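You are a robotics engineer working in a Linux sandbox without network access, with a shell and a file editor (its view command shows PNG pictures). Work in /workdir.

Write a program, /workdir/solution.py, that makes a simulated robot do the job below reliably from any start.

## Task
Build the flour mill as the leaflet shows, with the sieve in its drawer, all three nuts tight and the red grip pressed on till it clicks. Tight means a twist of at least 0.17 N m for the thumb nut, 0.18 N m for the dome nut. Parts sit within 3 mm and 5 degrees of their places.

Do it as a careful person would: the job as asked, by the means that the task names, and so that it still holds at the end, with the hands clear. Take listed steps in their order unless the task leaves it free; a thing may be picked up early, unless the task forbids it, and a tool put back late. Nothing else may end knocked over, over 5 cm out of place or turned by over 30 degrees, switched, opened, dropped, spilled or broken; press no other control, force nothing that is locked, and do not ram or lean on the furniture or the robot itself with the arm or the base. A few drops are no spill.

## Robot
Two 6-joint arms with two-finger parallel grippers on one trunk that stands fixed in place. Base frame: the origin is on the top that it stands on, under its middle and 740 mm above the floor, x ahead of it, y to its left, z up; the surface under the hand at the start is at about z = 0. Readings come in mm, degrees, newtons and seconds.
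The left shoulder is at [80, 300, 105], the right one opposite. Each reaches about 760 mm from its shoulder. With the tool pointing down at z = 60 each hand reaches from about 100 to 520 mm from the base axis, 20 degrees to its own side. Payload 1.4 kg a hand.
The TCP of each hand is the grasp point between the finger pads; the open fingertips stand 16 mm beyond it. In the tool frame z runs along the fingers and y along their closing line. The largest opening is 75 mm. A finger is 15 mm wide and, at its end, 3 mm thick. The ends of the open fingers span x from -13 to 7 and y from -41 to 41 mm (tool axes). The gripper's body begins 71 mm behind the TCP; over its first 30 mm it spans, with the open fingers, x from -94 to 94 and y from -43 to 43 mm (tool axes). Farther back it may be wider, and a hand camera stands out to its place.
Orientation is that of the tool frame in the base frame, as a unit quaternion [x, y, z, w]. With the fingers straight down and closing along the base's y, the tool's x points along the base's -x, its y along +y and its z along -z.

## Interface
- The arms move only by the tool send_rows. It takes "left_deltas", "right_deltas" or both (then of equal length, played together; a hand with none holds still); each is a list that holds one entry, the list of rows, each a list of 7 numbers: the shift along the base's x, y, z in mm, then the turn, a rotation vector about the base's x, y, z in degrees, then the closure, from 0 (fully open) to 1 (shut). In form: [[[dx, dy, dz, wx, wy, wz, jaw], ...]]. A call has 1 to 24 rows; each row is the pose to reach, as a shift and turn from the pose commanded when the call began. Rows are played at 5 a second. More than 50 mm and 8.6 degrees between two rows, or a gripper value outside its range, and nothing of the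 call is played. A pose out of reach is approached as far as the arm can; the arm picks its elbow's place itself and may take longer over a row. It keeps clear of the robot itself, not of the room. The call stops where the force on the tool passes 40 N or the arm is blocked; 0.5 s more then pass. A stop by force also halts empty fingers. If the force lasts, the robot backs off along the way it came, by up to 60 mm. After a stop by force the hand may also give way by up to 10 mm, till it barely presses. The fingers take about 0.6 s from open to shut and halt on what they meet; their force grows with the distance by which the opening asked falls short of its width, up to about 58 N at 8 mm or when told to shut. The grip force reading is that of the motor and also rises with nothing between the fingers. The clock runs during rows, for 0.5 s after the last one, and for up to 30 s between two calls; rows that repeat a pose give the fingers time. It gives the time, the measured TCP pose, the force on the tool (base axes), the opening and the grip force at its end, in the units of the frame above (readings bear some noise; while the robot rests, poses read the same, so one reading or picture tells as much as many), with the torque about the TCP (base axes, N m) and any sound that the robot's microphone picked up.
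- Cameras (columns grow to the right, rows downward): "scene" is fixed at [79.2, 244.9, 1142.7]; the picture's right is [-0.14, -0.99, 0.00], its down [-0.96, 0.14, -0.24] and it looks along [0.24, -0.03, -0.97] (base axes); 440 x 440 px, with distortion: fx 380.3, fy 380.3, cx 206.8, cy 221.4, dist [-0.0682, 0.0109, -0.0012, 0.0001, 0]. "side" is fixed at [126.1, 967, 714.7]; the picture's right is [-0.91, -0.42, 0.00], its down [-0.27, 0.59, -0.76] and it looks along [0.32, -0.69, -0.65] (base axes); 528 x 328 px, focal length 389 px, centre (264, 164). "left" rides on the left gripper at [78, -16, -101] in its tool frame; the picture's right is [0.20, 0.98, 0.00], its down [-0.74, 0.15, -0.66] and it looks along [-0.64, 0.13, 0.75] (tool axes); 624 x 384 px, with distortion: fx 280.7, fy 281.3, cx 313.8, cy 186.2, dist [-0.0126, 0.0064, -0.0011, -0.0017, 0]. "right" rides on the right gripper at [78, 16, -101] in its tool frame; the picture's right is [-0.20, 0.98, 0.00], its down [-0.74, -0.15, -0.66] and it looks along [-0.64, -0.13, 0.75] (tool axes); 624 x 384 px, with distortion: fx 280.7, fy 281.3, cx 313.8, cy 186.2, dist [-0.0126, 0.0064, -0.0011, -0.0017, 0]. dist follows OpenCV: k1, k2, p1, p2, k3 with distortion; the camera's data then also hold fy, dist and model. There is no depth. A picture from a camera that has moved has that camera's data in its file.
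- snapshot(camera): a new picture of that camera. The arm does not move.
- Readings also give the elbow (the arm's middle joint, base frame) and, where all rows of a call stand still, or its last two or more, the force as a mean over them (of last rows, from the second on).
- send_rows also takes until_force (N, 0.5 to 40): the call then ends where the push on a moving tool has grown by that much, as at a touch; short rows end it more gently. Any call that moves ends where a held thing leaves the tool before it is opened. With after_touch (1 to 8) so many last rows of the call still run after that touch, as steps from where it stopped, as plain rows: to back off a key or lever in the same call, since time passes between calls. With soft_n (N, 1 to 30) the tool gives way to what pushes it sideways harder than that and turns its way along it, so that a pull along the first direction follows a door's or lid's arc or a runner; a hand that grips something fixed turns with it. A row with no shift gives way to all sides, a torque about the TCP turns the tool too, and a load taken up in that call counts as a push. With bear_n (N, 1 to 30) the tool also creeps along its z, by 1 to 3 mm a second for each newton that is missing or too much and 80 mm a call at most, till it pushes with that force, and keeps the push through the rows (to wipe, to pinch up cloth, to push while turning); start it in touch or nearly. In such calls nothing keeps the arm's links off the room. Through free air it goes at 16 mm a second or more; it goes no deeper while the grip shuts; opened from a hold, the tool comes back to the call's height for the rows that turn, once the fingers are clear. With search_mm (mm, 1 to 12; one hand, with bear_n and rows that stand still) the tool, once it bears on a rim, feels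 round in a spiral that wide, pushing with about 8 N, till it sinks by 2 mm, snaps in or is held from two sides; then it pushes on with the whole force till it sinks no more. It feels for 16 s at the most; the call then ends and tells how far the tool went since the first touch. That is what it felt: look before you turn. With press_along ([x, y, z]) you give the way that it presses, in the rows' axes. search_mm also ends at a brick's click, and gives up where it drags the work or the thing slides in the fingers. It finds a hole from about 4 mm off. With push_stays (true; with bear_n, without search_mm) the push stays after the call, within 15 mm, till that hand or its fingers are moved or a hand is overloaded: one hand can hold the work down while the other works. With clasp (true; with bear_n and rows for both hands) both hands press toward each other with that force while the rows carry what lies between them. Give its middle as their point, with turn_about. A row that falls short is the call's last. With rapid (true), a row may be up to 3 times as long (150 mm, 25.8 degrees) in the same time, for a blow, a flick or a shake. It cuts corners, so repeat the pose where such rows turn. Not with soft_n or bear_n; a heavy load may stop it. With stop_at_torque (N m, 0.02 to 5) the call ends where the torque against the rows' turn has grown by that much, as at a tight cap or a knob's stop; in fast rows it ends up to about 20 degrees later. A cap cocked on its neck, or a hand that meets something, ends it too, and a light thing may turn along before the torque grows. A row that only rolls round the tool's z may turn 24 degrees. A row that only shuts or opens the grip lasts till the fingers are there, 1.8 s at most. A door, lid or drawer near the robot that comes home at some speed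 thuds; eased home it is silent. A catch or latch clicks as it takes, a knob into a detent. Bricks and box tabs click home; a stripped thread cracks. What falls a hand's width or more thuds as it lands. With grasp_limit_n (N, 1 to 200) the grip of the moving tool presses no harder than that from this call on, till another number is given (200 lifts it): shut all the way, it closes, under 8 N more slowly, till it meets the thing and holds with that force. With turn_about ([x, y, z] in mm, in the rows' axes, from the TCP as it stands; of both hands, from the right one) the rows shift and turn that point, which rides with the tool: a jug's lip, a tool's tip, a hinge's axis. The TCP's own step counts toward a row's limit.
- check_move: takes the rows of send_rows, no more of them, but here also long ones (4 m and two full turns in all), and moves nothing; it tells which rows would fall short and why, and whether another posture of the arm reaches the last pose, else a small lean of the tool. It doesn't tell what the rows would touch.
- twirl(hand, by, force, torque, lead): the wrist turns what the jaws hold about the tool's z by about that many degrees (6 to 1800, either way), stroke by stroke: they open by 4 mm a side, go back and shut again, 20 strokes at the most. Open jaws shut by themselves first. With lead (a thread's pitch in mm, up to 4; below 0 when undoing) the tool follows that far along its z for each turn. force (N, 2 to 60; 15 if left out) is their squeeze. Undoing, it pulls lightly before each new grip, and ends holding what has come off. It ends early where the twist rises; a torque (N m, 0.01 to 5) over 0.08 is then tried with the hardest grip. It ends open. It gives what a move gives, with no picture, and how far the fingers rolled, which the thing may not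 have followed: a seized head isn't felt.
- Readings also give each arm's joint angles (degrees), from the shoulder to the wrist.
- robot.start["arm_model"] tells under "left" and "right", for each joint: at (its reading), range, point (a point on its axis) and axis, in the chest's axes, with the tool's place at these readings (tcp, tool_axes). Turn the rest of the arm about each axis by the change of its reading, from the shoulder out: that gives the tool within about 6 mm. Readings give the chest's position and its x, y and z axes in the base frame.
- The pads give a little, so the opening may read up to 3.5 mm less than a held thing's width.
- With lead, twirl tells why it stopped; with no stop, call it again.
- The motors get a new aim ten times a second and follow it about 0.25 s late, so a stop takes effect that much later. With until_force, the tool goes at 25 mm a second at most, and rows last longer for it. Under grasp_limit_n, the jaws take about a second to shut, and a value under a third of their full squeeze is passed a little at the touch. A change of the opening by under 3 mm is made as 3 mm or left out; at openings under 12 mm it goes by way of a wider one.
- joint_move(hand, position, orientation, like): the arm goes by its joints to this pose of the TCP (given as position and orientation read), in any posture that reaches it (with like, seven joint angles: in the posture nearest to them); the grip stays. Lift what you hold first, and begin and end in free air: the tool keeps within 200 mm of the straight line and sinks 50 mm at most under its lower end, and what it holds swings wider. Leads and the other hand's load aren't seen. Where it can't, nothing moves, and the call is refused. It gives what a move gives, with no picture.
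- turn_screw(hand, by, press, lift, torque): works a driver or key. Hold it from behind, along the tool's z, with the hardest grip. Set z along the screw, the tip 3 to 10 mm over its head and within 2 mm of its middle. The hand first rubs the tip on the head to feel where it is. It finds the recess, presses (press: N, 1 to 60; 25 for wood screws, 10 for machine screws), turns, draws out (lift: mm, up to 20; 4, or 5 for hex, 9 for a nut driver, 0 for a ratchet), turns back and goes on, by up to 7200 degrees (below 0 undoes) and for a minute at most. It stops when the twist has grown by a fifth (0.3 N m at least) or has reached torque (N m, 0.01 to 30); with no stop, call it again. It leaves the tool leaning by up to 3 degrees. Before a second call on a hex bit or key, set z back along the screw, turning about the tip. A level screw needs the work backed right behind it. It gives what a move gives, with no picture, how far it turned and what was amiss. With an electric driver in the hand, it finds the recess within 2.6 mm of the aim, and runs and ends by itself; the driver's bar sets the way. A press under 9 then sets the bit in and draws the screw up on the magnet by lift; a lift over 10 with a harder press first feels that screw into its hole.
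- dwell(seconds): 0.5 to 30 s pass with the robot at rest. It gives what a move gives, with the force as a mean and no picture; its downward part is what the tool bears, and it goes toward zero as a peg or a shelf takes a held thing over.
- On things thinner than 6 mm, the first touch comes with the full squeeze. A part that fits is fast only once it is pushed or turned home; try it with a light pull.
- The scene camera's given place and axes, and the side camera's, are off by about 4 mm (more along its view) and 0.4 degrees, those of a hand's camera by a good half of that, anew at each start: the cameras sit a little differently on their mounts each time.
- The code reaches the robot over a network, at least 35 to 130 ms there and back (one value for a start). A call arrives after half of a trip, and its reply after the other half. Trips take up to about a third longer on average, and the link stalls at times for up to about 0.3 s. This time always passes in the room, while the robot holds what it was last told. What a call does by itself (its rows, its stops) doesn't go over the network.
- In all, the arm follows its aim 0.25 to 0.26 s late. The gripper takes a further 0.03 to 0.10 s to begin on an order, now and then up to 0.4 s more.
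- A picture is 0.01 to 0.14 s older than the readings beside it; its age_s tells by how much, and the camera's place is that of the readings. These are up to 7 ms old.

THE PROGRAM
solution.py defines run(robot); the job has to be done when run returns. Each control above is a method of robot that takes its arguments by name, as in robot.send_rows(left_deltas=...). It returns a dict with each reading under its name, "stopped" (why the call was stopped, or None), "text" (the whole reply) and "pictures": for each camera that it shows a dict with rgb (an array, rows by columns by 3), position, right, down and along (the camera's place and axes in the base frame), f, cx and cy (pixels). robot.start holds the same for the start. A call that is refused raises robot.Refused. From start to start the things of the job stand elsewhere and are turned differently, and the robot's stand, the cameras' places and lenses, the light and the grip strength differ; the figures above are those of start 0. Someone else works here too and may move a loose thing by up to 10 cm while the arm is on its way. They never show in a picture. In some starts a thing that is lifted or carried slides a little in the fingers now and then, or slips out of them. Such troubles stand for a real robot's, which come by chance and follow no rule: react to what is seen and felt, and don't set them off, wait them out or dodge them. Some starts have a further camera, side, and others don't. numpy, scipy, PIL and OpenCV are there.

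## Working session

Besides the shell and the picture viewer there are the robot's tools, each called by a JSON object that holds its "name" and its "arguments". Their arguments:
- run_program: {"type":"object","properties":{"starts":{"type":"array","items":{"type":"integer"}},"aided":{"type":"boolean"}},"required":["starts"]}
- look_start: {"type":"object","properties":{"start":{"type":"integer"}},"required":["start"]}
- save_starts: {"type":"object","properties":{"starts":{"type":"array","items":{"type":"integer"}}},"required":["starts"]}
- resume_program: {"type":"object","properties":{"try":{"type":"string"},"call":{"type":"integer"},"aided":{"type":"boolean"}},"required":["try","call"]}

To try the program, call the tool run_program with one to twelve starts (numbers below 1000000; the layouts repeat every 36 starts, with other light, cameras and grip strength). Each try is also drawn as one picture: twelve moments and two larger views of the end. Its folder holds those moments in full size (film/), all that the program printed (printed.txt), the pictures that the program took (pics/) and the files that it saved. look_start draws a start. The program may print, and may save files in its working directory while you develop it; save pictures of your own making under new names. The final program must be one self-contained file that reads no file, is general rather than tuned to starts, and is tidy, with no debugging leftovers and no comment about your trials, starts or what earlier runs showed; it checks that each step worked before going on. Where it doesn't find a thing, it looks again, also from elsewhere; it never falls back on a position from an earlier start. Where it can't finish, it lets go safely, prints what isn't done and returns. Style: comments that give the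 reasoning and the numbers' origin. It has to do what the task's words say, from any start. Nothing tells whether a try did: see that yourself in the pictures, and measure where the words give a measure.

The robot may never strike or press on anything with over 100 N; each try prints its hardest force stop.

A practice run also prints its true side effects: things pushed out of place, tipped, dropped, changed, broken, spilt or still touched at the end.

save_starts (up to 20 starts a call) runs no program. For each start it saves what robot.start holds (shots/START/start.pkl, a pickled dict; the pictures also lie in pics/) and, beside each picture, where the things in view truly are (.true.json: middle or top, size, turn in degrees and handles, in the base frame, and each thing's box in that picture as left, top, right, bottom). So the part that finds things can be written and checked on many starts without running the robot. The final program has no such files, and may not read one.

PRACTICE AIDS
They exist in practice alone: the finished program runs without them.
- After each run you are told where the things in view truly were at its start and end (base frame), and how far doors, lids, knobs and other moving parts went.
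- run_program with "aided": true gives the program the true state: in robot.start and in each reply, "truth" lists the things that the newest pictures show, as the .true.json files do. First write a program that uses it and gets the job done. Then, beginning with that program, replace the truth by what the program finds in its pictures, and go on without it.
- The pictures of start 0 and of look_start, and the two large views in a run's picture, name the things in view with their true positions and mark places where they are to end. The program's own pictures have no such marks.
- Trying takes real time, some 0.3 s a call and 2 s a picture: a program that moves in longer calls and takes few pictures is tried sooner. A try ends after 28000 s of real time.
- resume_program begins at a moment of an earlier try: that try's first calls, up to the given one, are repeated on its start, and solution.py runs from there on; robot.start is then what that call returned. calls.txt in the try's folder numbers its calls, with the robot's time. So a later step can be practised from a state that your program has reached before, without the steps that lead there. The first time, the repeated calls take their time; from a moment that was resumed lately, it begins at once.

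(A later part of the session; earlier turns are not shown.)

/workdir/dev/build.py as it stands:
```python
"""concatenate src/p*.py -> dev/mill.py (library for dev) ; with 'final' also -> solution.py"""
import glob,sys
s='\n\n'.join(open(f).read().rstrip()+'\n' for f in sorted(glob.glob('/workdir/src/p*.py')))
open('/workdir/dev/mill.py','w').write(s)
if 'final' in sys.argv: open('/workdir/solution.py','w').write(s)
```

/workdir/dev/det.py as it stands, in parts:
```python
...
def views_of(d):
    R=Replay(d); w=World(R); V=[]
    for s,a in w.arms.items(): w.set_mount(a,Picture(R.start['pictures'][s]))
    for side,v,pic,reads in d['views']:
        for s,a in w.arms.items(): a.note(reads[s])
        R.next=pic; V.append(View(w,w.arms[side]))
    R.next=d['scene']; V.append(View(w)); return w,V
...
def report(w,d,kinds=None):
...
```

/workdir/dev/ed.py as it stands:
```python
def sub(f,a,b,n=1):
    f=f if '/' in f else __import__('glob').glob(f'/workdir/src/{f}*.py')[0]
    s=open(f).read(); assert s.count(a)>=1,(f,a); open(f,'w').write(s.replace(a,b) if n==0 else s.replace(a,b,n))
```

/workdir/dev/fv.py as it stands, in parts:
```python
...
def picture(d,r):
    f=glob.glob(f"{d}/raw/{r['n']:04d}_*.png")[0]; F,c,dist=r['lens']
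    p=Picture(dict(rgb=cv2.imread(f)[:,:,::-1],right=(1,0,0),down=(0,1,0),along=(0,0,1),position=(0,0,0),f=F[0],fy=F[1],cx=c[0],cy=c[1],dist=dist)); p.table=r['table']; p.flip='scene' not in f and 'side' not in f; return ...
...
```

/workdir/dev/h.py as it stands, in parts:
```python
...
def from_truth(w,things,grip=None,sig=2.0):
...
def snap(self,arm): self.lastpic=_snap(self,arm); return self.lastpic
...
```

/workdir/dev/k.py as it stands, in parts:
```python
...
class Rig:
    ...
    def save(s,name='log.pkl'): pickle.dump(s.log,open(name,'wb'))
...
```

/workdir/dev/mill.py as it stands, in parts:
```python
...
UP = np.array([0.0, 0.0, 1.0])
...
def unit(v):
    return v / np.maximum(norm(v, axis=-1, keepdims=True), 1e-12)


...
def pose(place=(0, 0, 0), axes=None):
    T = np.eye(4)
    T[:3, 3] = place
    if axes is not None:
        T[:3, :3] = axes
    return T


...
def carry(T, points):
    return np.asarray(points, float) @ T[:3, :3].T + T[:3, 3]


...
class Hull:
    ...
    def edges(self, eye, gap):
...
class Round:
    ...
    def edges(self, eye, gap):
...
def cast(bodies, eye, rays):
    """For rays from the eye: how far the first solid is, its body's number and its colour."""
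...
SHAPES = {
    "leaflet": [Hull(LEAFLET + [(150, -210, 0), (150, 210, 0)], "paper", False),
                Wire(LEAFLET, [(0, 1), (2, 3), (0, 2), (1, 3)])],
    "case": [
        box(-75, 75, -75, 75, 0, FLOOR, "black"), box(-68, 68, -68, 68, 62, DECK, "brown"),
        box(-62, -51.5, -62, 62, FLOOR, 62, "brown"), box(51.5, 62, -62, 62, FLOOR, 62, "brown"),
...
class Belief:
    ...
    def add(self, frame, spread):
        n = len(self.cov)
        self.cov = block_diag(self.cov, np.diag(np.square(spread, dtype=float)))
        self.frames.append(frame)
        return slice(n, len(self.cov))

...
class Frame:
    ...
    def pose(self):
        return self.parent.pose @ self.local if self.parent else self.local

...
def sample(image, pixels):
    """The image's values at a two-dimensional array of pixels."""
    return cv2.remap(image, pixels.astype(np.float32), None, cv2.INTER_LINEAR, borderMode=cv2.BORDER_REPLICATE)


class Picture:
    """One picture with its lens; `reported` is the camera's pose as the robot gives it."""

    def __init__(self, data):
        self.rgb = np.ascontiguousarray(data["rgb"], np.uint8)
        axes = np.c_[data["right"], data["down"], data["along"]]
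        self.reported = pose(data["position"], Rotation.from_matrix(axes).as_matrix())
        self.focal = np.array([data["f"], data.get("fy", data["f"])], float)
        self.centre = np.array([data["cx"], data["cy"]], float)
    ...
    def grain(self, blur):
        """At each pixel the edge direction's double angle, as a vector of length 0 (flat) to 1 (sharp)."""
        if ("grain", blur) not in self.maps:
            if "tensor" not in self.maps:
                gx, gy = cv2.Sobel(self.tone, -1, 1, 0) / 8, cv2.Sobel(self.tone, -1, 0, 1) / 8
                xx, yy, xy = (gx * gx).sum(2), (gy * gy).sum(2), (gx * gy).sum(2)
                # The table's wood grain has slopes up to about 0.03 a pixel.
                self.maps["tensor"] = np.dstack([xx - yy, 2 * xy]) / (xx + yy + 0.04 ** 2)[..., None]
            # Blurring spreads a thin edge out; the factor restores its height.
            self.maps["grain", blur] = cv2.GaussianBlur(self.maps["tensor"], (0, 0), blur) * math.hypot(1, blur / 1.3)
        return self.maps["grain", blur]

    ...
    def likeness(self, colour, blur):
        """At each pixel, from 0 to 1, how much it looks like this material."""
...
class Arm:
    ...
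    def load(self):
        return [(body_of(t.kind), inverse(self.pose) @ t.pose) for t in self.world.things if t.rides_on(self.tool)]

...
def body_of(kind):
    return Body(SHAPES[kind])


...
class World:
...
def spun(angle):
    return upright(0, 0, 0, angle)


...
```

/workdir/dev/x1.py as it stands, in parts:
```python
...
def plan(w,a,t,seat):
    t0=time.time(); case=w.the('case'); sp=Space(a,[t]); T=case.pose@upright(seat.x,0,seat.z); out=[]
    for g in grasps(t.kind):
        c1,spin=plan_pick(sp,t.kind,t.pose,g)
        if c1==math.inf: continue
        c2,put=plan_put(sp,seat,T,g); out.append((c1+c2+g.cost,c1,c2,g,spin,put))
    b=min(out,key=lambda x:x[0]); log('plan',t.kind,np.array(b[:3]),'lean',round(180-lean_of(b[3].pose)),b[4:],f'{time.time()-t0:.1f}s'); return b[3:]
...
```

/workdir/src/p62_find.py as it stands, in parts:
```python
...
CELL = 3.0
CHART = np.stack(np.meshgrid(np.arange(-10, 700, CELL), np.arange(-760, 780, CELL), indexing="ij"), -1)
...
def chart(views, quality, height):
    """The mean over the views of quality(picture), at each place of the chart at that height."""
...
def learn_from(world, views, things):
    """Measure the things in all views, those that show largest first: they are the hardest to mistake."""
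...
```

```bash
cd /workdir; cat src/p62_find.py dev/det.py dev/gather.py dev/cal.py
```

```text
# ----------------------------------------------------------------------------
# Finding things. All pictures are laid over one chart of the table, where a
# thing's colour falls on the same place from every side. The best places on
# that chart are then judged by fitting the thing's edges to the pictures.
# ----------------------------------------------------------------------------

CELL = 3.0
CHART = np.stack(np.meshgrid(np.arange(-10, 700, CELL), np.arange(-760, 780, CELL), indexing="ij"), -1)

# What a thing is sought by: a colour, the height at which that shows best, and the turns that this
# colour alone does not tell apart. The rack is sought with its pillars and shaft in it.
SIGNS = {
    "leaflet": ("paper", 10, (0,)), "case": ("brown", 74, (0, 90)),
    "drawer": ("wood", 30, (0, 90, 180, 270)), "sieve": ("mesh", 6, (0, 90)), "full rack": ("black", 55, (0, 180)),
    "bridge": ("green", 8, (0,)), "crank": ("black", 8, (0, 180)), "hopper": ("green", 35, (0,)),
    "ring": ("grey", 22, (0,)), "pillar": ("black", 50, (0,)), "cone": ("cream", 12, (0,)),
    "bush": ("white", 15, (0,)), "grip": ("red", 28, (0,)), "spacer": ("copper", 7, (0,)),
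    "thumb nut": ("brass", 9, (0,)), "dome nut": ("mirror", 12, (0,)),
}
SIZES = (("leaflet", "case"), ("drawer", "sieve", "rack", "bridge", "crank", "hopper", "ring"),
         ("pillar", "cone", "bush", "grip", "spacer", "thumb nut", "dome nut"))


def link_solids(arm):
    """The upper arm and forearm as (solids, pose), for telling what they hide."""
    points = carry(arm.base.pose, arm.joints.points[1:4])
        axes = Rotation.align_vectors([b - a], [UP])[0].as_matrix()
        yield [tube(LINK_RADIUS + 6, 0, -30, norm(b - a) + 30, "robot")], pose(a, axes)


class View:
    """A picture that is kept, with the arms as they stood for it."""

    def __init__(self, world, arm=None):
        self.world, self.picture = world, world.snapshot(arm)
        self.eye = arm.eye if arm else world.overhead
        self.reads = [(a, a.read) for a in world.arms.values()]
        self.settle()

    @contextlib.contextmanager
    def recalled(self):
        now = [(arm, arm.read) for arm, _ in self.reads]
        for arm, read in self.reads:
            arm.note(read)
        yield
        self.settle()
        for arm, read in now:
            arm.note(read)

    def settle(self):
        """Keep the camera's pose and the robot's shape as they are now believed to have been."""
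        self.at, self.robot = self.eye.pose, [(STAND, np.eye(4))]
        for arm, _ in self.reads:
            self.robot += [(hand_solids(round(arm.width, 1)), arm.pose), *link_solids(arm)]
            if arm.eye is not self.eye:
                self.robot.append((PALM.solids, arm.pose))
        self.depth = None

    def hiders(self):
        return self.robot + [(t.solids, t.pose) for t in self.world.things if t.known]

    def weights(self, points):
        """The points' pixels, and how finely each is seen: 0 where it is hidden or out of view."""
        picture = self.picture
        if self.depth is None:
            grid = np.stack(np.meshgrid(*(np.arange(1.5, n, 4) for n in picture.size)), -1)
            depth = cast(self.hiders(), self.at[:3, 3], picture.rays(grid) @ self.at[:3, :3].T)[0]
            self.depth = cv2.erode(np.minimum(depth, 9999).reshape(grid.shape[:2]).astype(np.float32), np.ones((2, 2)))
        rays = (points - self.at[:3, 3]).astype(np.float32)
        local = rays @ self.at[:3, :3].astype(np.float32)
        pixels, far = picture.project(local).astype(np.float32), np.sqrt(np.einsum("...i,...i", rays, rays))
        seen = (local[..., 2] > 0.55 * far) & (far < cv2.remap(self.depth, pixels / 4 - 0.375, None, cv2.INTER_NEAREST))
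        return pixels, seen * np.sqrt(np.abs(rays[..., 2]) / far) * float(picture.focal[0]) / far


def chart(views, quality, height):
    """The mean over the views of quality(picture), at each place of the chart at that height."""
    points = np.dstack([CHART, np.full(CHART.shape[:2], height)])
    total, weights = 0.0, 0.08
    for view in views:
        pixels, weight = view.weights(points)
        total, weights = total + weight * sample(quality(view.picture), pixels), weights + weight
    return (total / weights).astype(np.float32)


def from_above(kind, T):
    """A small chart, round the origin, of where a thing at T shows the colour that it is sought by."""
    n = int(body_of(kind).reach / CELL) + 12
    grid = np.stack(np.meshgrid(*[np.arange(-n, n + 1) * CELL] * 2, indexing="ij"), -1)
    rays = unit(np.c_[grid.reshape(-1, 2), np.full(grid.size // 2, -1e4)])
    return grid, (cast([(SHAPES[kind], T)], UP * 1e4, rays)[2] == SIGNS[kind][0]).reshape(grid.shape[:2])


@functools.lru_cache(maxsize=None)
def centred(kind):
    """The pose of a thing whose coloured patch is centred on the origin."""
    middle = body_of(kind).middle * (1, 1, 0)
    grid, on = from_above(kind, pose(-middle))
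    return pose(-middle - (*grid[on].mean(0), 0))


@functools.lru_cache(maxsize=None)
def template(kind, yaw):
    """Positive on the coloured patch, negative just round it."""
    on = from_above(kind, spun(yaw) @ centred(kind))[1]
    whole = binary_fill_holes(on).astype(np.uint8)
    off = cv2.dilate(whole, cv2.getStructuringElement(cv2.MORPH_ELLIPSE, (9, 9))) > whole
    return (on / on.sum() - off / off.sum()).astype(np.float32)


def likely_places(views, kind, count):
    """The best matches of a thing's template on the chart, as (match, pose of the patch)."""
    colour, height, _ = SIGNS[kind]
    plan = chart(views, lambda picture: picture.likeness(colour, 0.7), height)
    yaws = [0] if kind in ROUND else [-8, 0, 8] if kind == "leaflet" else range(0, 90 if kind == "case" else 180, 9)
    matches = np.array([cv2.filter2D(plan, -1, template(kind, yaw), borderType=cv2.BORDER_CONSTANT) for yaw in yaws])
    best = matches.max(0)
    for _ in range(count):
        i, j = np.unravel_index(best.argmax(), best.shape)
        yield best[i, j], upright(*CHART[i, j], 0, yaws[matches[:, i, j].argmax()])
        best[norm(CHART - CHART[i, j], axis=2) < 0.8 * body_of(kind).reach + 6] = -1


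def ranked_views(views, kind, T):
    body = body_of(kind)
    points = carry(T, body.points[None, ::len(body.points) // 30 + 1])
    weights = {view: view.weights(points)[1].mean() for view in views}
    return sorted((view for view in views if weights[view] > 0.05), key=weights.get, reverse=True)


def judge(world, views, kind, T):
    """Fit a thing near T to the views that show it best: the evidence for it, and the fitted pose."""
    spread = np.array([30, 30, 1.5, 0.5, 0.5, 4] if kind == "leaflet" else [7, 7, 1.5, 0.5, 0.5, 7 * (kind not in ROUND)])
    chance = 0.3 if kind == "dome nut" else 0.4  # what a fit scores on things that it isn't meant for
    evidence = 0.0
    for view in ranked_views(views, kind, T)[:4]:
        found = fit(view.picture, view.at, SHAPES[kind], T, view.hiders(), np.diag(spread ** 2), world.random)
        if found:
            evidence += (found.score - chance) * min(1.0, found.count / 40)
        if found and found.good:
            T = nudged(T, found.nudge)
            T, spread = upright(*T[:2, 3], 0, yaw_of(T)), np.minimum(spread, [4, 4, 2, 1, 1, 2.5])
        if evidence < -0.12:
            break
    return evidence, T


def opening_shows(views, T):
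    """Above zero if the case's black floor shows where it would at T, and its back wall likewise.
    Edges hardly tell this pose from the one half a turn on."""
    total = 0.0
    for view, side in itertools.product(views, (-1, 1)):
        if side * carry(inverse(T), view.at[:3, 3])[1] > 80:
            points = carry(T, [[(x, 64 * side, z) for x in range(-45, 46, 6)] for z in range(14, 58, 4)])
            pixels, weights = view.weights(points)
            rays = unit(points - view.at[:3, 3]).reshape(-1, 3)
            colours = [cast([(SHAPES["case"], T @ spun(turn))], view.at[:3, 3], rays)[2] for turn in (0, 180)]
            for name in ("black", "brown"):
                likeness = sample(view.picture.likeness(name, 0), pixels) * weights
                total += likeness.ravel() @ ((colours[0] == name) * 1.0 - (colours[1] == name))
    return total


def offers_for(world, views, kind, wanted):
    """(score, pose) for the likeliest places of a kind of thing."""
    offers, enough = [], 0.06
    for match, place in likely_places(views, kind, wanted + 3):
        if match > enough:
            trials = [judge(world, views, kind, place @ spun(turn) @ centred(kind)) for turn in SIGNS[kind][2]]
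            evidence, T = max(trials, key=lambda trial: trial[0])
            if kind == "case":
                world.note("opening", round(opening_shows(views, T), 1))
            if kind == "case" and opening_shows(views, T) < 0:
                T = T @ spun(180)
            world.note("offer", kind, round(match, 2), np.array([t[0] for t in trials]) * 10, T[:2, 3], round(yaw_of(T)))
            offers.append((evidence + match, T))
            if sum(score > 1.2 for score, _ in offers) >= wanted:
                enough = max(enough, 0.8 * match)
    return offers


def locate(world, views, things):
    """Seek these things on the table, the large ones first. Those that are found become known."""
    for thing in things:
        thing.known = False
    for size in SIZES:
        for view in views:
            view.depth = None
        wanted = collections.Counter(thing.kind for thing in things if thing.kind in size)
        offers = [(score, kind, T) for kind in wanted
                  for score, T in offers_for(world, views, "full rack" if kind == "rack" else kind, wanted[kind])]
        for score, kind, T in sorted(offers, key=lambda offer: -offer[0]):
            thing = next((t for t in things if t.kind == kind and not t.known), None)
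            body = body_of(kind)
            overlaps = any(body.gap(T, body_of(t.kind), t.pose, 0.0) < -4 or t.kind == kind
                           and norm(t.place - T[:3, 3]) < body.reach for t in world.things if t.known)
            if thing and not overlaps and score > 0.3:
                thing.put(None, T, lying(kind, 8, 6))
                thing.known = True
                if kind == "rack":
                    stock(world, thing)


def stock(world, rack):
    for kind, y in RACKED:
        thing = next(t for t in world.all(kind) if not t.known)
        thing.put(rack, pose((0, y, RACK_FLOOR)), [0.8, 0.8, 0.5, 1, 1, 0])
        thing.known = True


def learn_from(world, views, things):
    """Measure the things in all views, those that show largest first: they are the hardest to mistake."""
    def size(view, thing):
        body = body_of(thing.kind)
        points = carry(thing.pose, body.points[::len(body.points) // 30 + 1])
        local = carry(inverse(view.at), points)
        share = ((local[:, 2] > 0) & view.picture.inside(view.picture.project(local))).mean()
        return share * min(body.reach, 110) * view.picture.focal[0] / norm(local, axis=1).mean()

    def shown(view):
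        return sorted(((size(view, t), n, t) for n, t in enumerate(things) if t.known), reverse=True)

    for view in sorted(views, key=lambda v: (v.eye is not world.overhead, -sum(s for s, _, _ in shown(v)))):
        with view.recalled():
            world.note("\nview", views.index(view))
            for pixels, _, thing in shown(view):
                if pixels > 6:
                    world.measure(view.picture, view.eye, thing)
    for view in views:
        with view.recalled():
            pass
"""offline detector test on runs/*/survey.pkl"""
from h import *
import h
class Replay:
    class Refused(Exception): pass
    def __init__(s,d): s.d=d; s.start=d['start']; s.next=None
    def snapshot(s,camera): return dict(pictures={camera:s.next})
def views_of(d):
    R=Replay(d); w=World(R); V=[]
    for s,a in w.arms.items(): w.set_mount(a,Picture(R.start['pictures'][s]))
    for side,v,pic,reads in d['views']:
        for s,a in w.arms.items(): a.note(reads[s])
        R.next=pic; V.append(View(w,w.arms[side]))
    R.next=d['scene']; V.append(View(w)); return w,V
def true_list(d):
    T={}
    for L in [d['start']['truth']]+d['truth']:
        for t in (L['things'] if isinstance(L,dict) else L or []): T[t['name'],tuple(t['centre'][:2])]=tpose(t)
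    return list(T.values())
def report(w,d,kinds=None):
    out=[]; errs=[]
    for k,T in true_list(d):
        if kinds and k not in kinds: continue
        c=[t for t in w.all(k) if t.known]
        if not c: out.append(f'MISSING {k} {T[:2,3]}'); continue
        t=min(c,key=lambda t:norm(t.place-T[:3,3])); e=norm((t.place-T[:3,3])[:2]); y=0 if k in ROUND else wrap(yaw_of(t.pose)-yaw_of(T),180 if k in('bridge','sieve') else 360)
        errs.append(e)
        if e>12 or abs(y)>5: out.append(f'WRONG {k} {T[:2,3]} e{e:.0f} y{y:.0f}')
    return f'med {np.median(errs):.1f} max {max(errs):.1f} '+'; '.join(out)
def picture_of(w,V,name):
    ims=[]
    for v in V:
        im=v.picture.rgb[:,:,::-1].copy()
        for t in w.things:
            if t.known and norm(t.place-v.at[:3,3])<2000:
                s=Sight(v.picture,v.at,t.solids,t.pose,v.robot+[(o.solids,o.pose) for o in w.things if o.known and o is not t])
                for u in s.pixels(s.points): im[int(round(u[1])),int(round(u[0]))]=(255,255,0)
        if v.eye is w.overhead: im=np.pad(cv2.resize(im,(384,384),interpolation=cv2.INTER_AREA),((0,0),(0,240),(0,0)))
        else: im=im[::-1,::-1]
        ims.append(im)
    ims+=[ims[0]*0]*(12-len(ims)); cv2.imwrite(name,np.vstack([np.hstack(ims[i:i+3]) for i in (0,3,6,9)]))
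if __name__=='__main__':
    verbose='-v' in sys.argv; World.note=(lambda s,*a:print(*a)) if verbose else (lambda s,*a:None)
    def lf(s,picture,eye,thing,found,wide):
        if verbose: print('' if found.good else 'BAD',thing.kind[:4],found.count,round(found.edge,2),found.fill and round(found.fill,2),round(found.surprise),end=' |')
    World.log_fit=lf
    args=[a for a in sys.argv[1:] if a[0]!='-']
    for f in sorted(glob.glob('/workdir/runs/*/survey.pkl'),key=lambda f:int(f.split('start')[1].split('/')[0])):
        n=f.split('start')[1].split('/')[0]
        if args and n not in args: continue
        d=pickle.load(open(f,'rb')); t0=time.time(); w,V=views_of(d)
        marks=[t for t in w.things if t.kind in SIZES[0]+SIZES[1] and t.kind not in('rack','crank')]
        locate(w,V[-1:],marks); r1=report(w,d,[t.kind for t in marks]); t1=time.time()
        learn_from(w,V,marks); t2=time.time()
        for t in w.things: t.known=False
        rest=[t for t in w.things if t.kind not in TALL]
        locate(w,V,rest); t3=time.time(); learn_from(w,V,w.things)
        print(n,f'[{t1-t0:.0f} {t2-t1:.0f} {t3-t2:.0f} {time.time()-t3:.0f}s] scene:',r1,'|| all:',report(w,d),'| leaf',[t.place[:2].round().tolist() for t in w.all('leaflet') if t.known],'grip',w.the('grip').known and w.the('grip').place[:2],flush=True)
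        if args: picture_of(w,V,'/workdir/tmp/m.png')
import sys; sys.path.insert(0,'/workdir/dev')
from h import *
def run(robot):
    watchdog(240); t0=time.time()
    R=Tap(robot); w=World(R); out=dict(start=robot.start,views=[],truth=[])
    def Q(an,roll): return np.array([an,-8,88,85,0,roll],float)
    for side,views,park in (('right',[(65,0),(55,-70),(0,20),(-60,100)],-125),('left',[(-65,0),(-45,100),(-10,0),(50,0),(70,-100)],125)):
        a=w.arms[side]; T=a.read
        qs=[solve_joints(inverse(a.origin)@pose((*T[:2,3],z),ry(-l)@FINGERS_DOWN)) for z,l in ((135,2),(170,9),(205,16),(232,22))]
        a.follow(qs+[Q(0,0)])
        for v in views:
            a.follow([Q(*v)],step=45,turn=8)
            r=R.snapshot(camera=side); out['views'].append((side,v,r['pictures'][side],{s:b.read for s,b in w.arms.items()})); out['truth'].append(r.get('truth'))
    r=R.snapshot(camera='scene'); out['scene']=r['pictures']['scene']; out['reads']={s:b.read for s,b in w.arms.items()}; out['truth'].append(r.get('truth'))
    pickle.dump(out,open('survey.pkl','wb')); print('real',time.time()-t0,'from',t0,'sim',R.last['time'])
"""truth-initialised calibration of the survey data -> tmp/cal/N.pkl (poses) and tone samples"""
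from det import *
World.note=lambda s,*a:None; World.log_fit=lambda s,*a:None
os.makedirs('/workdir/tmp/cal',exist_ok=True)
fs=sorted(glob.glob('/workdir/runs/*/survey.pkl'))[int(sys.argv[1])::2]
for f in fs:
    n=f.split('start')[1].split('/')[0]
    if os.path.exists(f'/workdir/tmp/cal/{n}.pkl'): continue
    d=pickle.load(open(f,'rb')); w,V=views_of(d); TT={}
    for L in [d['start']['truth']]+d['truth']:
        for t in (L['things'] if isinstance(L,dict) else L or []): TT[t['name'],tuple(t['centre'][:2])]=t
    from_truth(w,list(TT.values()),sig=0.7); learn_from(w,V,w.things)
    locate(w,V,w.all('leaflet')+w.all('grip')); learn_from(w,V,w.all('leaflet')+w.all('grip'))
    S=[]
    for k,v in enumerate(V):
        p=v.picture; g=np.stack(np.meshgrid(*(np.arange(1,m,2) for m in p.size)),-1); rays=p.rays(g)@v.at[:3,:3].T
        known=[t for t in w.things if t.known]
        dep,own,col=cast([(t.solids,t.pose) for t in known]+v.robot,v.at[:3,3],rays)
        P=v.at[:3,3]+rays*(-v.at[2,3]/np.minimum(rays[:,2],-1e-6))[:,None]
        yl=max(t.place[1] for t in w.all('leaflet') if t.known)
        col[(own<0)&(P[:,0]>60)&(P[:,0]<520)&(P[:,1]<yl+370)&(P[:,1]>yl-300)]='table'
        tone=p.tone[g[...,1],g[...,0]]
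        for c in set(col)-{'','hand','robot'}:
            m=cv2.erode((col==c).reshape(g.shape[:2]).astype(np.uint8),np.ones((2,2)))>0
            if m.sum()>3:
                t=tone[m]; S.append((c,k,v.eye is w.overhead,p.table,t[np.random.permutation(len(t))[:60]]))
    pickle.dump(dict(S=S,things=[(t.kind,t.pose) for t in w.things if t.known],at=[v.at for v in V]),open(f'/workdir/tmp/cal/{n}.pkl','wb')); print(n,report(w,d),flush=True)
```

```bash
cd /workdir; export PYTHONPATH=$PYTHONPATH:/workdir/tmp:/workdir/dev:/workdir/src OMP_NUM_THREADS=1; cat dev/h.py dev/ed.py; python dev/det.py 40 -v 2>&1 | grep -v '^view\|^ *$' | cut -c1-150 | grep 'offer\|scene\|opening'
```

```text
"""dev harness: logging, overlays, truth, checkpoints"""
import sys,os,time,pickle,json,traceback,glob
sys.path.insert(0,'/workdir/dev')
import mill; from mill import *
from k import watchdog
np.set_printoptions(precision=1,suppress=True,linewidth=170)
KIND={'mill case':'case','flour drawer':'drawer','flour sieve':'sieve','mill shaft':'shaft','grinding cone':'cone','grinding ring':'ring','mill hopper':'hopper','bridge bar':'bridge','bearing bush':'bush','copper spacer':'spacer','crank grip':'grip'}
LOG=[None]; N=[0]; T0=time.time()
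def log(*a):
    if LOG[0] is None: LOG[0]=open('log.txt','w')
    print(*a,file=LOG[0],flush=True)
def tpose(t):
    k=KIND.get(t['name'],t['name']); T=upright(t['centre'][0],t['centre'][1],t['foot_top_z'][0],t['yaw'])
    if k=='drawer': T=T@pose((0,20,0))
    if k=='crank': T=T@pose((-42,0,0))
    return k,T
def from_truth(w,things,grip=None,sig=2.0):
    seen={}
    for t in things:
        k,T=tpose(t)
        if k not in SHAPES: continue
        th=w.all(k)[seen.get(k,0)]; seen[k]=seen.get(k,0)+1; th.put(None,T,lying(k,sig,2)); th.known=True
    s=w.the('shaft').place; ps=sorted((p.place for p in w.all('pillar')),key=lambda p:norm(p-s))
    r=w.the('rack'); r.put(None,upright(ps[0][0],ps[0][1],0,bearing(s-ps[1])-90),lying('rack',sig,2)); r.known=True
    if grip: g=w.the('grip'); g.put(None,upright(*grip),lying('grip',4,0)); g.known=True
def overlay(w,pic,eye,res,z=2):
    im=cv2.resize(pic.rgb[:,:,::-1],None,fx=z,fy=z,interpolation=cv2.INTER_CUBIC)
    for t,ok in res.items():
        if ok is None: continue
        s=Sight(pic,eye,t.solids,t.pose,w.hiders(t))
        for u in s.pixels(s.points): cv2.circle(im,tuple(np.round((u+.5)*z-.5).astype(int)),0 if ok else 1,(255,255,0) if ok else (255,0,255),-1)
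    return im[::-1,::-1].copy()
class Tap:
    """wraps robot: numbers and logs calls"""
    def __init__(s,robot): s.robot=robot; s.start=robot.start; s.Refused=robot.Refused; s.last=robot.start
    def __getattr__(s,name):
        def f(**k):
            N[0]+=1; t0=time.time()
            try: r=getattr(s.robot,name)(**k)
            except s.Refused as e: log(N[0],name,'REFUSED',e); raise
            if 'truth' in r: s.truth=r['truth']
            if name=='snapshot':
                c=k['camera']; os.makedirs('raw',exist_ok=True); pickle.dump({a:b for a,b in r['pictures'][c].items() if a!='rgb'},open(f'raw/{N[0]:04d}_{c}.pkl','wb')); cv2.imwrite(f'raw/{N[0]:04d}_{c}.png',r['pictures'][c]['rgb'][:,:,::-1],[cv2.IMWRITE_PNG_COMPRESSION,1])
            if name=='send_rows':
                h=[x for x in k if x.endswith('_deltas')][0]; rows=k[h][0]; h=h[:-7]
                odd=[l for l in r['text'].split('\n') if not l.startswith(('left_','right_','time','chest','left joints','right joints','truth'))]
                log(N[0],f"t={r['time']:.1f} r{time.time()-t0:.1f}",h[0],len(rows),'d',np.array(rows[-1][:6]),'j%.2f'%rows[-1][6],{a:b for a,b in k.items() if not a.endswith('_deltas')} or '','got',np.array(r[h+'_position'])-s.last[h+'_position'],turn_vector(read_pose(r,h)[:3,:3]@read_pose(s.last,h)[:3,:3].T),'z',r[h+'_position'][2],'w',r[h+'_gripper_width'],r[h+'_grasp_force'],'F',np.array(r.get(h+'_mean force',r[h+'_wrist_force'])),'M',r[h+'_ft_torque'],odd or '',r['stopped'] or '')
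            elif name!='snapshot': log(N[0],name,{a:b for a,b in k.items() if not a.endswith('_deltas')},[l for l in r['text'].split('\n') if not l.startswith(('left_','right_','time','chest','left joints','right joints','truth'))])
            if 'time' in r: s.last=r
            return r
        return f
FITS=[]
def log_fit(self,picture,eye,thing,found,wide):
    link=self.belief.link(thing,eye)
    with open('fits.pkl','ab') as f: pickle.dump(dict(n=N[0],lens=(picture.focal,picture.centre,picture.dist),table=picture.table,eye=eye.pose,kind=thing.kind,T=thing.pose,cov=link@self.belief.cov@link.T,nudge=found.nudge,edge=found.edge,fill=found.fill,good=found.good,wide=wide,others=[(t.kind,t.pose) for t in self.things if t.known and t is not thing],hands=[(a.width,a.pose) for a in self.arms.values()]),f)
    FITS.append(f"{thing.kind}{' WIDE' if wide else ''}{'' if found.good else ' BAD'} n{found.count} e{found.edge:.2f} f{-1 if found.fill is None else found.fill:.2f} s{found.surprise:.0f} d{norm(found.nudge[:3]):.1f}")
World.log_fit=log_fit
_look=World.look; _snap=World.snapshot
def snap(self,arm): self.lastpic=_snap(self,arm); return self.lastpic
def look(self,arm,*wanted,**k):
    FITS.clear(); t=time.time(); res=_look(self,arm,*wanted,**k)
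    log(N[0],'look',f'{time.time()-t:.1f}s',' | '.join(FITS))
    if SAVE[0]: os.makedirs('ov',exist_ok=True); cv2.imwrite(f'ov/{N[0]:04d}.jpg',overlay(self,self.lastpic,arm.eye.pose,self.seen),[1,88])
    return res
SAVE=[True]
World.look=look; World.snapshot=snap
def checkpoint(obj,w,name):
    r,p=w.robot,getattr(w,'lastpic',None); w.robot=None; w.lastpic=None
    pickle.dump((N[0],obj),open(f'ck_{name}.pkl','wb')); w.robot=r; log('== checkpoint',name,'call',N[0],f'real {time.time()-T0:.0f}s')
def restore(path,robot):
    watchdog(1500); N[0],w=pickle.load(open(path,'rb')); w.robot=Tap(robot)
    for t in w.things: t.solids=SHAPES[t.kind]
    return w.robot,w

def versus(w,*kinds):
    """estimate against truth for things in the newest pictures"""
    for t in getattr(w.robot,'truth',[]):
        k,T=tpose(t)
        if k in kinds:
            th=min(w.all(k),key=lambda x:norm(x.place-T[:3,3])); log('   truth',k,t['centre'],t['foot_top_z'],'yaw',t['yaw'],'tilt',t.get('tilt'),'| est',th.place,'yaw %.1f lean %.1f'%(yaw_of(th.pose),lean_of(th.pose)))
World.note=lambda self,*a: log('  *',*a)

def refind(w,t):
    """dev: take the thing's place from the truth"""
    w.robot.snapshot(camera='scene'); L=[tpose(x) for x in w.robot.truth]; others=[o for o in w.all(t.kind) if o is not t]
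    L=[T for k,T in L if k==t.kind and all(norm(o.place-T[:3,3])>10 for o in others)]
    t.put(None,L[0],lying(t.kind,2,2)); t.known=True; log('refound',t.kind,t.place)
def fetch(w,a,t,g):
    for i in range(2):
        c,spin=plan_pick(Space(a,[t]),t.kind,t.pose,g)
        try: return pick(a,t,g,spin)
        except Trouble as e: log('TROUBLE',e); a.move(lifted(a.pose,60)); refind(w,t)
    raise Trouble('fetch')
def sync(w,robot):
    for s,a in w.arms.items():
        a.note(read_pose(robot.start,s)); a.aim=a.read; a.width=a.opening=robot.start[s+'_gripper_width']
def tr(w,name,near=None):
    L=[t for t in w.robot.truth if t['name']==name]
    return min(L,key=lambda t:-t['centre'][2]) if L else None
def sub(f,a,b,n=1):
    f=f if '/' in f else __import__('glob').glob(f'/workdir/src/{f}*.py')[0]
    s=open(f).read(); assert s.count(a)>=1,(f,a); open(f,'w').write(s.replace(a,b) if n==0 else s.replace(a,b,n))
offer leaflet 0.14 [-0.5] [549.8 365. ] 0
offer leaflet 0.14 [5.6] [551.   84.3] 0
offer leaflet 0.11 [0.2] [ 343.5 -581.6] 8
offer leaflet 0.11 [0.] [ 550.5 -653.6] 8
offer leaflet 0.11 [-2.3] [-25.5 588.6] -8
opening 0.0
offer case 0.25 [2.2 2.5] [428.  140.6] -179
opening 0.0
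offer case 0.22 [-0.8 -1.2] [194. 230.] 18
opening 0.0
offer case 0.06 [-1.7 -1.4] [ 188. -274.] 153
offer drawer 0.37 [-1.6 -0.5  0.2  0.5] [ 86.5 725. ] -90
offer drawer 0.31 [-1.6 -2.6 -1.6 -2.2] [297.6 414.4] -135
offer drawer 0.24 [-0.4  1.7 -0.9 -2.5] [ 28.5 500. ] 90
offer drawer 0.23 [-0.1 -1.6 -0.8 -0.7] [449.  278.5] 0
offer sieve 0.52 [4.4 1.8] [370.4 323.6] 3
offer sieve 0.26 [-0.6 -1.2] [ 488. -712.] 72
offer sieve 0.25 [-0.9 -1.3] [ 413. -685.] 72
offer sieve 0.23 [ 0.3 -0.7] [ 659. -712.] 0
offer ring 0.32 [-0.2] [ 67.9 221. ] 0
offer ring 0.19 [-1.5] [  64.9 -232. ] 0
offer ring 0.16 [0.1] [418.9 665. ] 0
offer ring 0.15 [1.4] [533.5 254.4] 0
offer hopper 0.16 [-1.2] [218. 359.] 0
offer hopper 0.14 [-0.6] [227. 407.] 0
offer hopper 0.1 [-1.] [ 551. -571.] 0
offer hopper 0.1 [2.2] [ 552.5 -628.1] 0
offer bridge 0.19 [0.9] [236. 398.] 153
offer bridge 0.15 [0.2] [ 575. -640.] 117
offer bridge 0.13 [0.5] [ 539. -589.] 135
offer bridge 0.13 [0.] [ 323. -433.] 9
BAD draw 312 0.15 -0.01 8 |offer leaflet 0.27 [5.1] [553.1 164.9] 0
offer leaflet 0.25 [16.6] [ 524.  -536.2] -1
offer leaflet 0.19 [5.6] [ 526.2 -644.2] 0
offer leaflet 0.18 [-2.4] [202.5 603.4] 8
offer leaflet 0.14 [-1.7] [552.8 389. ] 0
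opening -392.0
offer case 0.34 [15.4 21.7] [431.3 140.2] -88
offer drawer 0.27 [-1.6 -1.8 -1.8 -1.7] [ 617.  -189.5] 0
offer drawer 0.25 [-2.5 -2.3 -1.9 -1.4] [289.8 413. ] -63
offer drawer 0.24 [-1.4 -1.4 -1.3 -2. ] [ 440.  -571.5] 180
offer drawer 0.24 [-1.5 -2.4 -2.4 -2.1] [145.6 247. ] 99
offer sieve 0.62 [19.4  7.9] [369.9 323.4] 2
offer full rack 0.36 [-3.5 -2.8] [  87.2 -377.2] -27
offer full rack 0.36 [-1.8 -1.8] [442. 221.] -90
offer full rack 0.31 [-2.8 -2.9] [ 47. 253.] 0
offer full rack 0.29 [-3.1 -2.8] [ 83. 348.] 180
offer ring 0.24 [-2.7] [ 73.9 368. ] 0
offer ring 0.24 [-2.4] [ 271.9 -655. ] 0
offer ring 0.22 [-1.] [485.7  51.6] 0
offer ring 0.21 [-1.4] [  67.9 -229. ] 0
offer hopper 0.27 [21.4] [ 458.5 -113.3] 0
offer hopper 0.22 [-2.2] [143. 440.] 0
offer bridge 0.44 [19.2] [198.  427.1] 145
offer crank 0.48 [16.6  8.4] [523.3 364.1] 69
offer crank 0.44 [11.2 10.2] [364.3 109.4] 95
offer cone 0.58 [13.6] [244.9 -23.1] 0
offer thumb nut 0.52 [11.3] [ 183.7 -200.6] 0
offer thumb nut 0.52 [17.] [247.9 121.8] 0
offer bush 0.55 [22.6] [ 385.  -208.8] 0
offer bush 0.49 [-1.5] [245. -25.] 0
offer bush 0.45 [-1.2] [ 524. -337.] 0
offer spacer 0.55 [12.8] [ 105.8 -122.6] 0
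offer dome nut 0.45 [0.8] [ 330.3 -744.7] 0
offer dome nut 0.44 [0.7] [ 465.6 -113.2] 0
offer dome nut 0.38 [0.] [ 241.9 -751. ] 0
offer dome nut 0.35 [7.1] [ 109.1 -120.8] 0
offer grip 0.58 [25.5] [ 255.2 -148. ] 0
 cran 97 0.59 0.59 1 |40 [5 3 11 1s] scene: med 435.9 max 522.1 WRONG case [429. 138.] e3 y-92; WRONG drawer [204.1 230.5] e508 y161; WRONG ring [ 337
```

```bash
cd /workdir; export PYTHONPATH=$PYTHONPATH:/workdir/tmp:/workdir/dev:/workdir/src OMP_NUM_THREADS=1; python - <<'E'
from PIL import Image
im=Image.open('tmp/m.png'); print(im.size); im.resize((im.width*5//6,im.height*5//6)).save('tmp/m2.png')
import pickle
d=pickle.load(open('tmp/cal/40.pkl','rb'))
for k,T in d['things']: print(k,T[:2,3].round(),end='; ')
E
```

```text
(1872, 1536)
leaflet [ 530. -533.]; leaflet [559. 185.]; case [429. 138.]; drawer [204. 231.]; sieve [370. 322.]; rack [428.  -4.]; shaft [484.  -1.]; pillar [373.  -7.]; pillar [429.  -4.]; cone [244. -26.]; ring [ 337. -122.]; hopper [ 460. -114.]; bridge [196. 426.]; thumb nut [246. 119.]; thumb nut [ 183. -198.]; bush [ 388. -211.]; spacer [ 108. -127.]; crank [525. 361.]; dome nut [ 477. -212.]; grip [ 254. -145.]; 
```

View /workdir/tmp/m2.png

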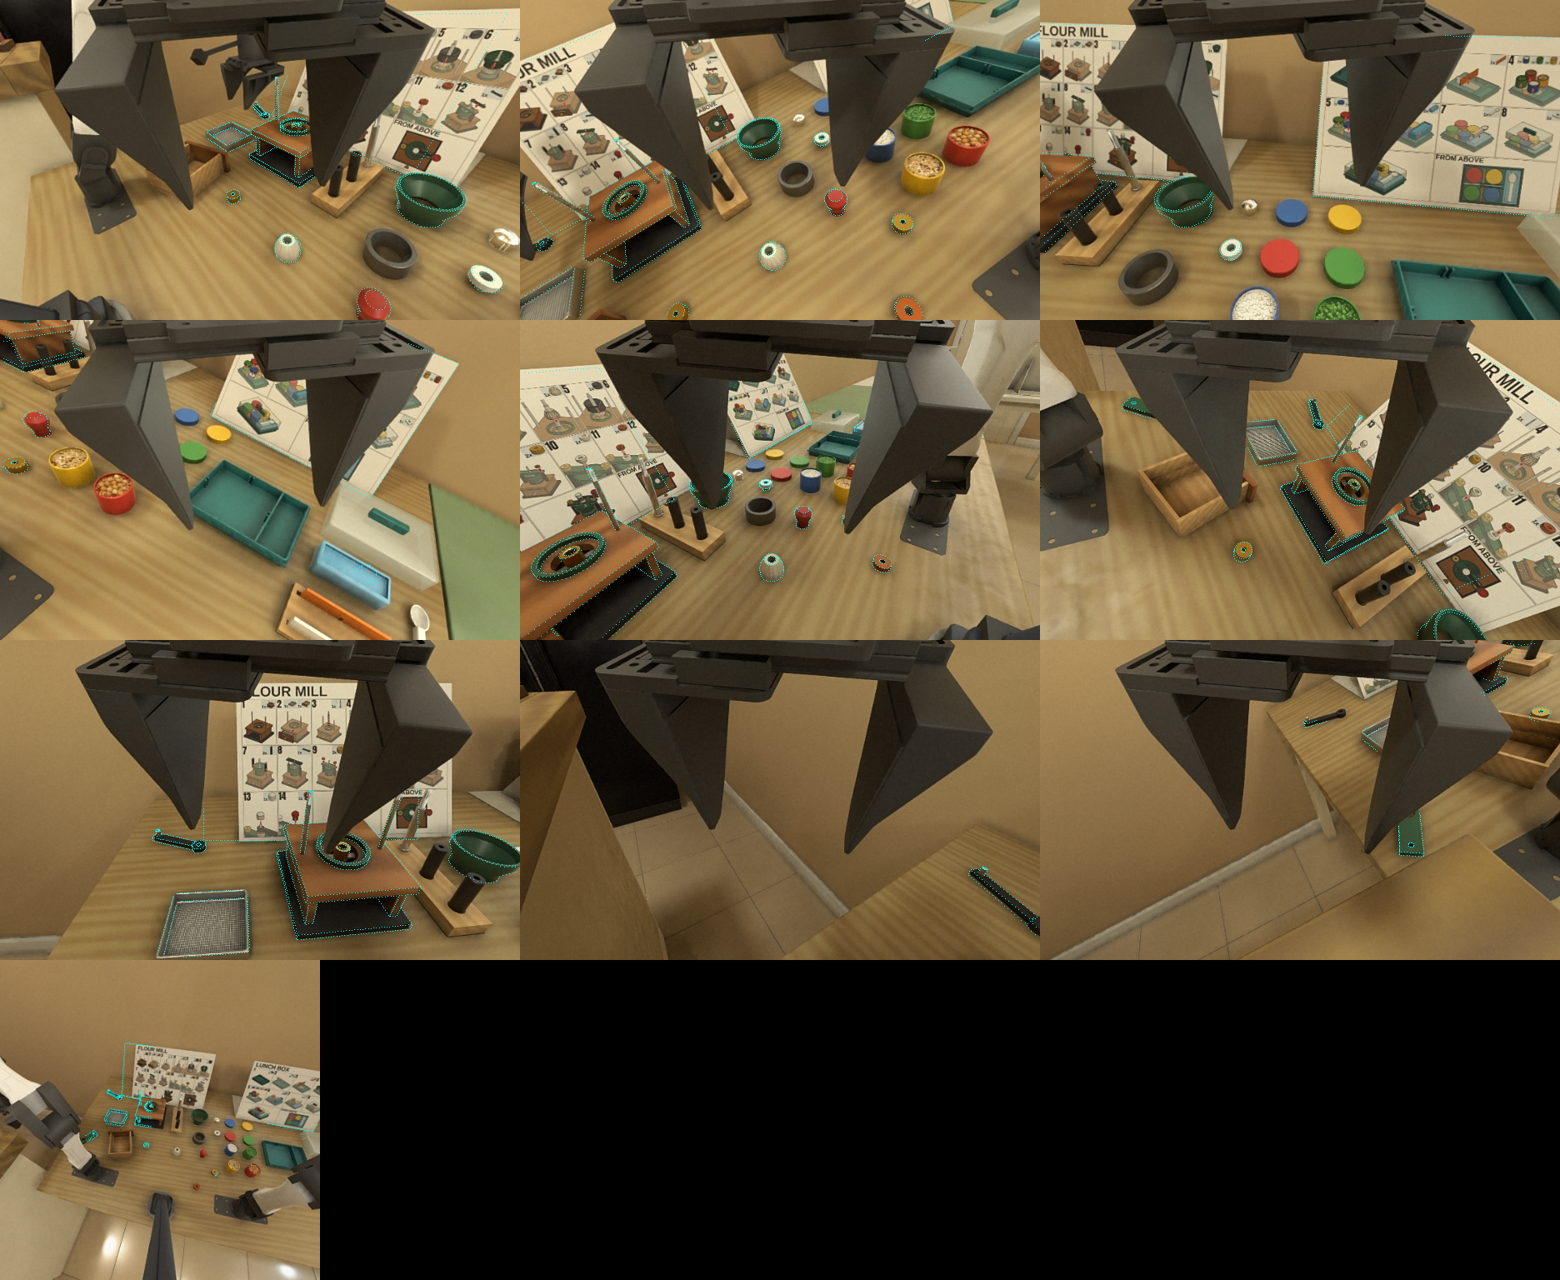

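```bash
cd /workdir; export PYTHONPATH=$PYTHONPATH:/workdir/tmp:/workdir/dev:/workdir/src OMP_NUM_THREADS=1; cp src/p62_find.py old/p62_1100.py; python - <<'E'
from ed import sub
s=open('src/p62_find.py').read()
a=s.index('# What a thing is sought by'); b=s.index('SIZES = ')
s=s[:a]+'''# What a thing is sought by: colours and level edges, each at the height where it shows best.
# The rack is sought with its pillars and shaft in it.
SIGNS = {
    "leaflet": (("paper", 5), ("paper", 250), ("edge", 0), ("edge", 257)),
    "case": (("brown", 74), ("green", 80), ("edge", 74)),
    "drawer": (("wood", 30), ("brown", 40), ("edge", 46)),
    "sieve": (("mesh", 6), ("edge", 19)),
    "full rack": (("black", 55), ("wood", 21), ("edge", 21)),
    "bridge": (("green", 8), ("edge", 10)),
    "crank": (("black", 8), ("edge", 10)),
    "hopper": (("green", 35), ("edge", 46)),
    "ring": (("grey", 22), ("edge", 28)),
    "pillar": (("black", 50), ("edge", 72)),
    "cone": (("cream", 12), ("edge", 26)),
    "bush": (("white", 15), ("edge", 18)),
    "grip": (("red", 28), ("edge", 37)),
    "spacer": (("copper", 7), ("edge", 9)),
    "thumb nut": (("brass", 9), ("edge", 12)),
    "dome nut": (("mirror", 12), ("edge", 14)),
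}
PERIODS = {"case": 180, "sieve": 180, "bridge": 180, "rack": 180}  # turns after which things look the same
'''+s[b:]
a=s.index('def chart('); b=s.index('def ranked_views')
s=s[:a]+'''def chart(views, sign, height):
    """At each place at that height, the mean over the views of a colour's likeness or of the edges' grain."""
    points = np.dstack([CHART, np.full(CHART.shape[:2], height)])
    total, weights = 0.0, 0.08
    for view in views:
        pixels, weight = view.weights(points)
        if sign == "edge":
            shown = edge_grain(sample(view.picture.tone, pixels), 0.06)
            weight = cv2.erode(weight, np.ones((3, 3)))
        else:
            shown = sample(view.picture.likeness(sign, 0.7), pixels)[..., None]
        total, weights = total + weight[..., None] * shown, weights + weight[..., None]
    return (total / weights).astype(np.float32)


@functools.lru_cache(maxsize=None)
def template(kind, sign, height, yaw):
    """A small chart of a sign, round the thing's middle. Colours count against it just outside it."""
    body = body_of(kind)
    n, T = int(body.reach / CELL) + 6, spun(yaw) @ pose(-body.middle * (1, 1, 0))
    if sign == "edge":
        points, tangents = (np.vstack(e) for e in zip(*(s.edges(UP * 1e4, 1.0) for s in SHAPES[kind] if s.drawn)))
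        level = (np.abs(points[:, 2] - height) < 2) & (np.abs(tangents[:, 2]) < 0.1)
        x, y, _ = T[:3, :3] @ tangents[level].T
        grain = np.zeros((2 * n + 1, 2 * n + 1, 2), np.float32)
        np.add.at(grain, tuple((carry(T, points[level])[:, :2] / CELL + n).round().astype(int).T),
                  np.c_[x * x - y * y, -2 * x * y] / level.sum())
        return cv2.GaussianBlur(grain, (0, 0), 0.6)
    grid = np.stack(np.meshgrid(*[np.arange(-n, n + 1) * CELL] * 2, indexing="ij"), -1)
    rays = unit(np.c_[grid.reshape(-1, 2), np.full(grid.size // 2, -1e4)])
    depth, _, colour = (a.reshape(grid.shape[:2]) for a in cast([(SHAPES[kind], T)], UP * 1e4, rays))
    on = (colour == sign) & (np.abs(1e4 - depth - height) < 30)
    off = cv2.dilate(on.astype(np.uint8), cv2.getStructuringElement(cv2.MORPH_ELLIPSE, (9, 9))) > 0
    off &= ~binary_fill_holes(colour == sign)
    return (on / on.sum() - off / off.sum()).astype(np.float32)[..., None]


def matches(plan, pattern):
    return sum(cv2.filter2D(plan[..., k], -1, pattern[..., k], borderType=cv2.BORDER_CONSTANT)
               for k in range(plan.shape[2]))


'''+s[b:]
open('src/p62_find.py','w').write(s)
sub('p40','''                gx, gy = cv2.Sobel(self.tone, -1, 1, 0) / 8, cv2.Sobel(self.tone, -1, 0, 1) / 8
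                xx, yy, xy = (gx * gx).sum(2), (gy * gy).sum(2), (gx * gy).sum(2)
                # The table's wood grain has slopes up to about 0.03 a pixel.
                self.maps["tensor"] = np.dstack([xx - yy, 2 * xy]) / (xx + yy + 0.04 ** 2)[..., None]
''','''                self.maps["tensor"] = edge_grain(self.tone, 0.04)  # the table's wood has slopes up to 0.03
''')
sub('p40','''        """At each pixel the edge direction's double angle, as a vector of length 0 (flat) to 1 (sharp)."""
''','')
sub('p40','class Picture:','''def edge_grain(tone, faint):
    """At each pixel the edge direction's double angle, as a vector of length 0 (flat) to 1 (sharp)."""
    gx, gy = cv2.Sobel(tone, -1, 1, 0) / 8, cv2.Sobel(tone, -1, 0, 1) / 8
    xx, yy, xy = (np.einsum("ijk,ijk->ij", a, b) for a, b in ((gx, gx), (gy, gy), (gx, gy)))
    return np.dstack([xx - yy, 2 * xy]) / (xx + yy + faint ** 2)[..., None]


class Picture:''')
sub('/workdir/dev/h.py','def snap(self,arm):','def snap(self,arm=None):')
E
grep -n "def spun" -A3 src/*.py
python dev/build.py
cat > dev/wv.py <<'E'
"""truth-calibrated (world, views) -> tmp/cal/wv_N.pkl"""
from det import *
World.note=lambda s,*a:None; World.log_fit=lambda s,*a:None
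for f in sorted(glob.glob('/workdir/runs/*/survey.pkl'))[int(sys.argv[1])::2]:
    n=f.split('start')[1].split('/')[0]
    if os.path.exists(f'/workdir/tmp/cal/wv_{n}.pkl'): continue
    d=pickle.load(open(f,'rb')); w,V=views_of(d); TT={}
    for L in [d['start']['truth']]+d['truth']:
        for t in (L['things'] if isinstance(L,dict) else L or []): TT[t['name'],tuple(t['centre'][:2])]=t
    from_truth(w,list(TT.values()),sig=0.7); learn_from(w,V,w.things)
    for v in V: v.picture.maps={}; v.picture.tone=v.picture.light=None; v.depth=None
    w.robot=None; w.lastpic=None
    pickle.dump((w,V),open(f'/workdir/tmp/cal/wv_{n}.pkl','wb')); print(n,report(w,d),[T[:2,3].round().tolist() for k,T in pickle.load(open(f'/workdir/tmp/cal/{n}.pkl','rb'))['things'] if k in('leaflet','grip')] if os.path.exists(f'/workdir/tmp/cal/{n}.pkl') else '',flush=True)
E
python dev/wv.py 0 & python dev/wv.py 1; wait
```

```text
src/p70_handle.py:52:def spun(angle):
src/p70_handle.py-53-    return upright(0, 0, 0, angle)
src/p70_handle.py-54-
src/p70_handle.py-55-
18 med 0.4 max 1.0  [[527.0, 181.0], [525.0, -529.0], [345.0, 146.0]]
0 med 0.3 max 0.6  [[534.0, 233.0], [528.0, -334.0], [211.0, 2.0]]
32 med 0.5 max 0.8  [[537.0, 523.0], [529.0, -229.0], [288.0, 136.0]]
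5 med 0.5 max 1.2  [[530.0, 336.0], [528.0, -328.0], [212.0, 119.0]]
37 med 0.4 max 0.8  [[525.0, -503.0], [370.0, -289.0]]
36 med 0.3 max 0.7  [[542.0, 237.0], [530.0, -367.0], [211.0, 2.0]]
39 med 0.3 max 0.8  [[530.0, 84.0], [525.0, -580.0], [562.0, -208.0]]
38 med 0.4 max 0.8  [[543.0, 23.0], [527.0, -631.0], [172.0, -262.0]]
41 med 0.4 max 0.9  [[529.0, 343.0], [532.0, -324.0], [212.0, 119.0]]
40 med 0.3 max 0.6  [[530.0, -533.0], [559.0, 185.0], [254.0, -145.0]]
43 med 0.4 max 0.9  [[525.0, 36.0], [527.0, -598.0], [491.0, -309.0]]
42 med 0.4 max 0.7  [[520.0, 26.0], [525.0, -628.0], [266.0, -298.0]]
45 med 0.3 max 1.9  [[528.0, 42.0], [526.0, -615.0], [371.0, -305.0]]
44 med 0.3 max 0.7  [[522.0, 145.0], [524.0, -629.0], [349.0, -252.0]]
46 med 0.4 max 0.6  [[527.0, 334.0], [528.0, -329.0], [364.0, 95.0]]
47 med 0.4 max 0.9  [[524.0, 135.0], [523.0, -530.0], [127.0, -61.0]]
```

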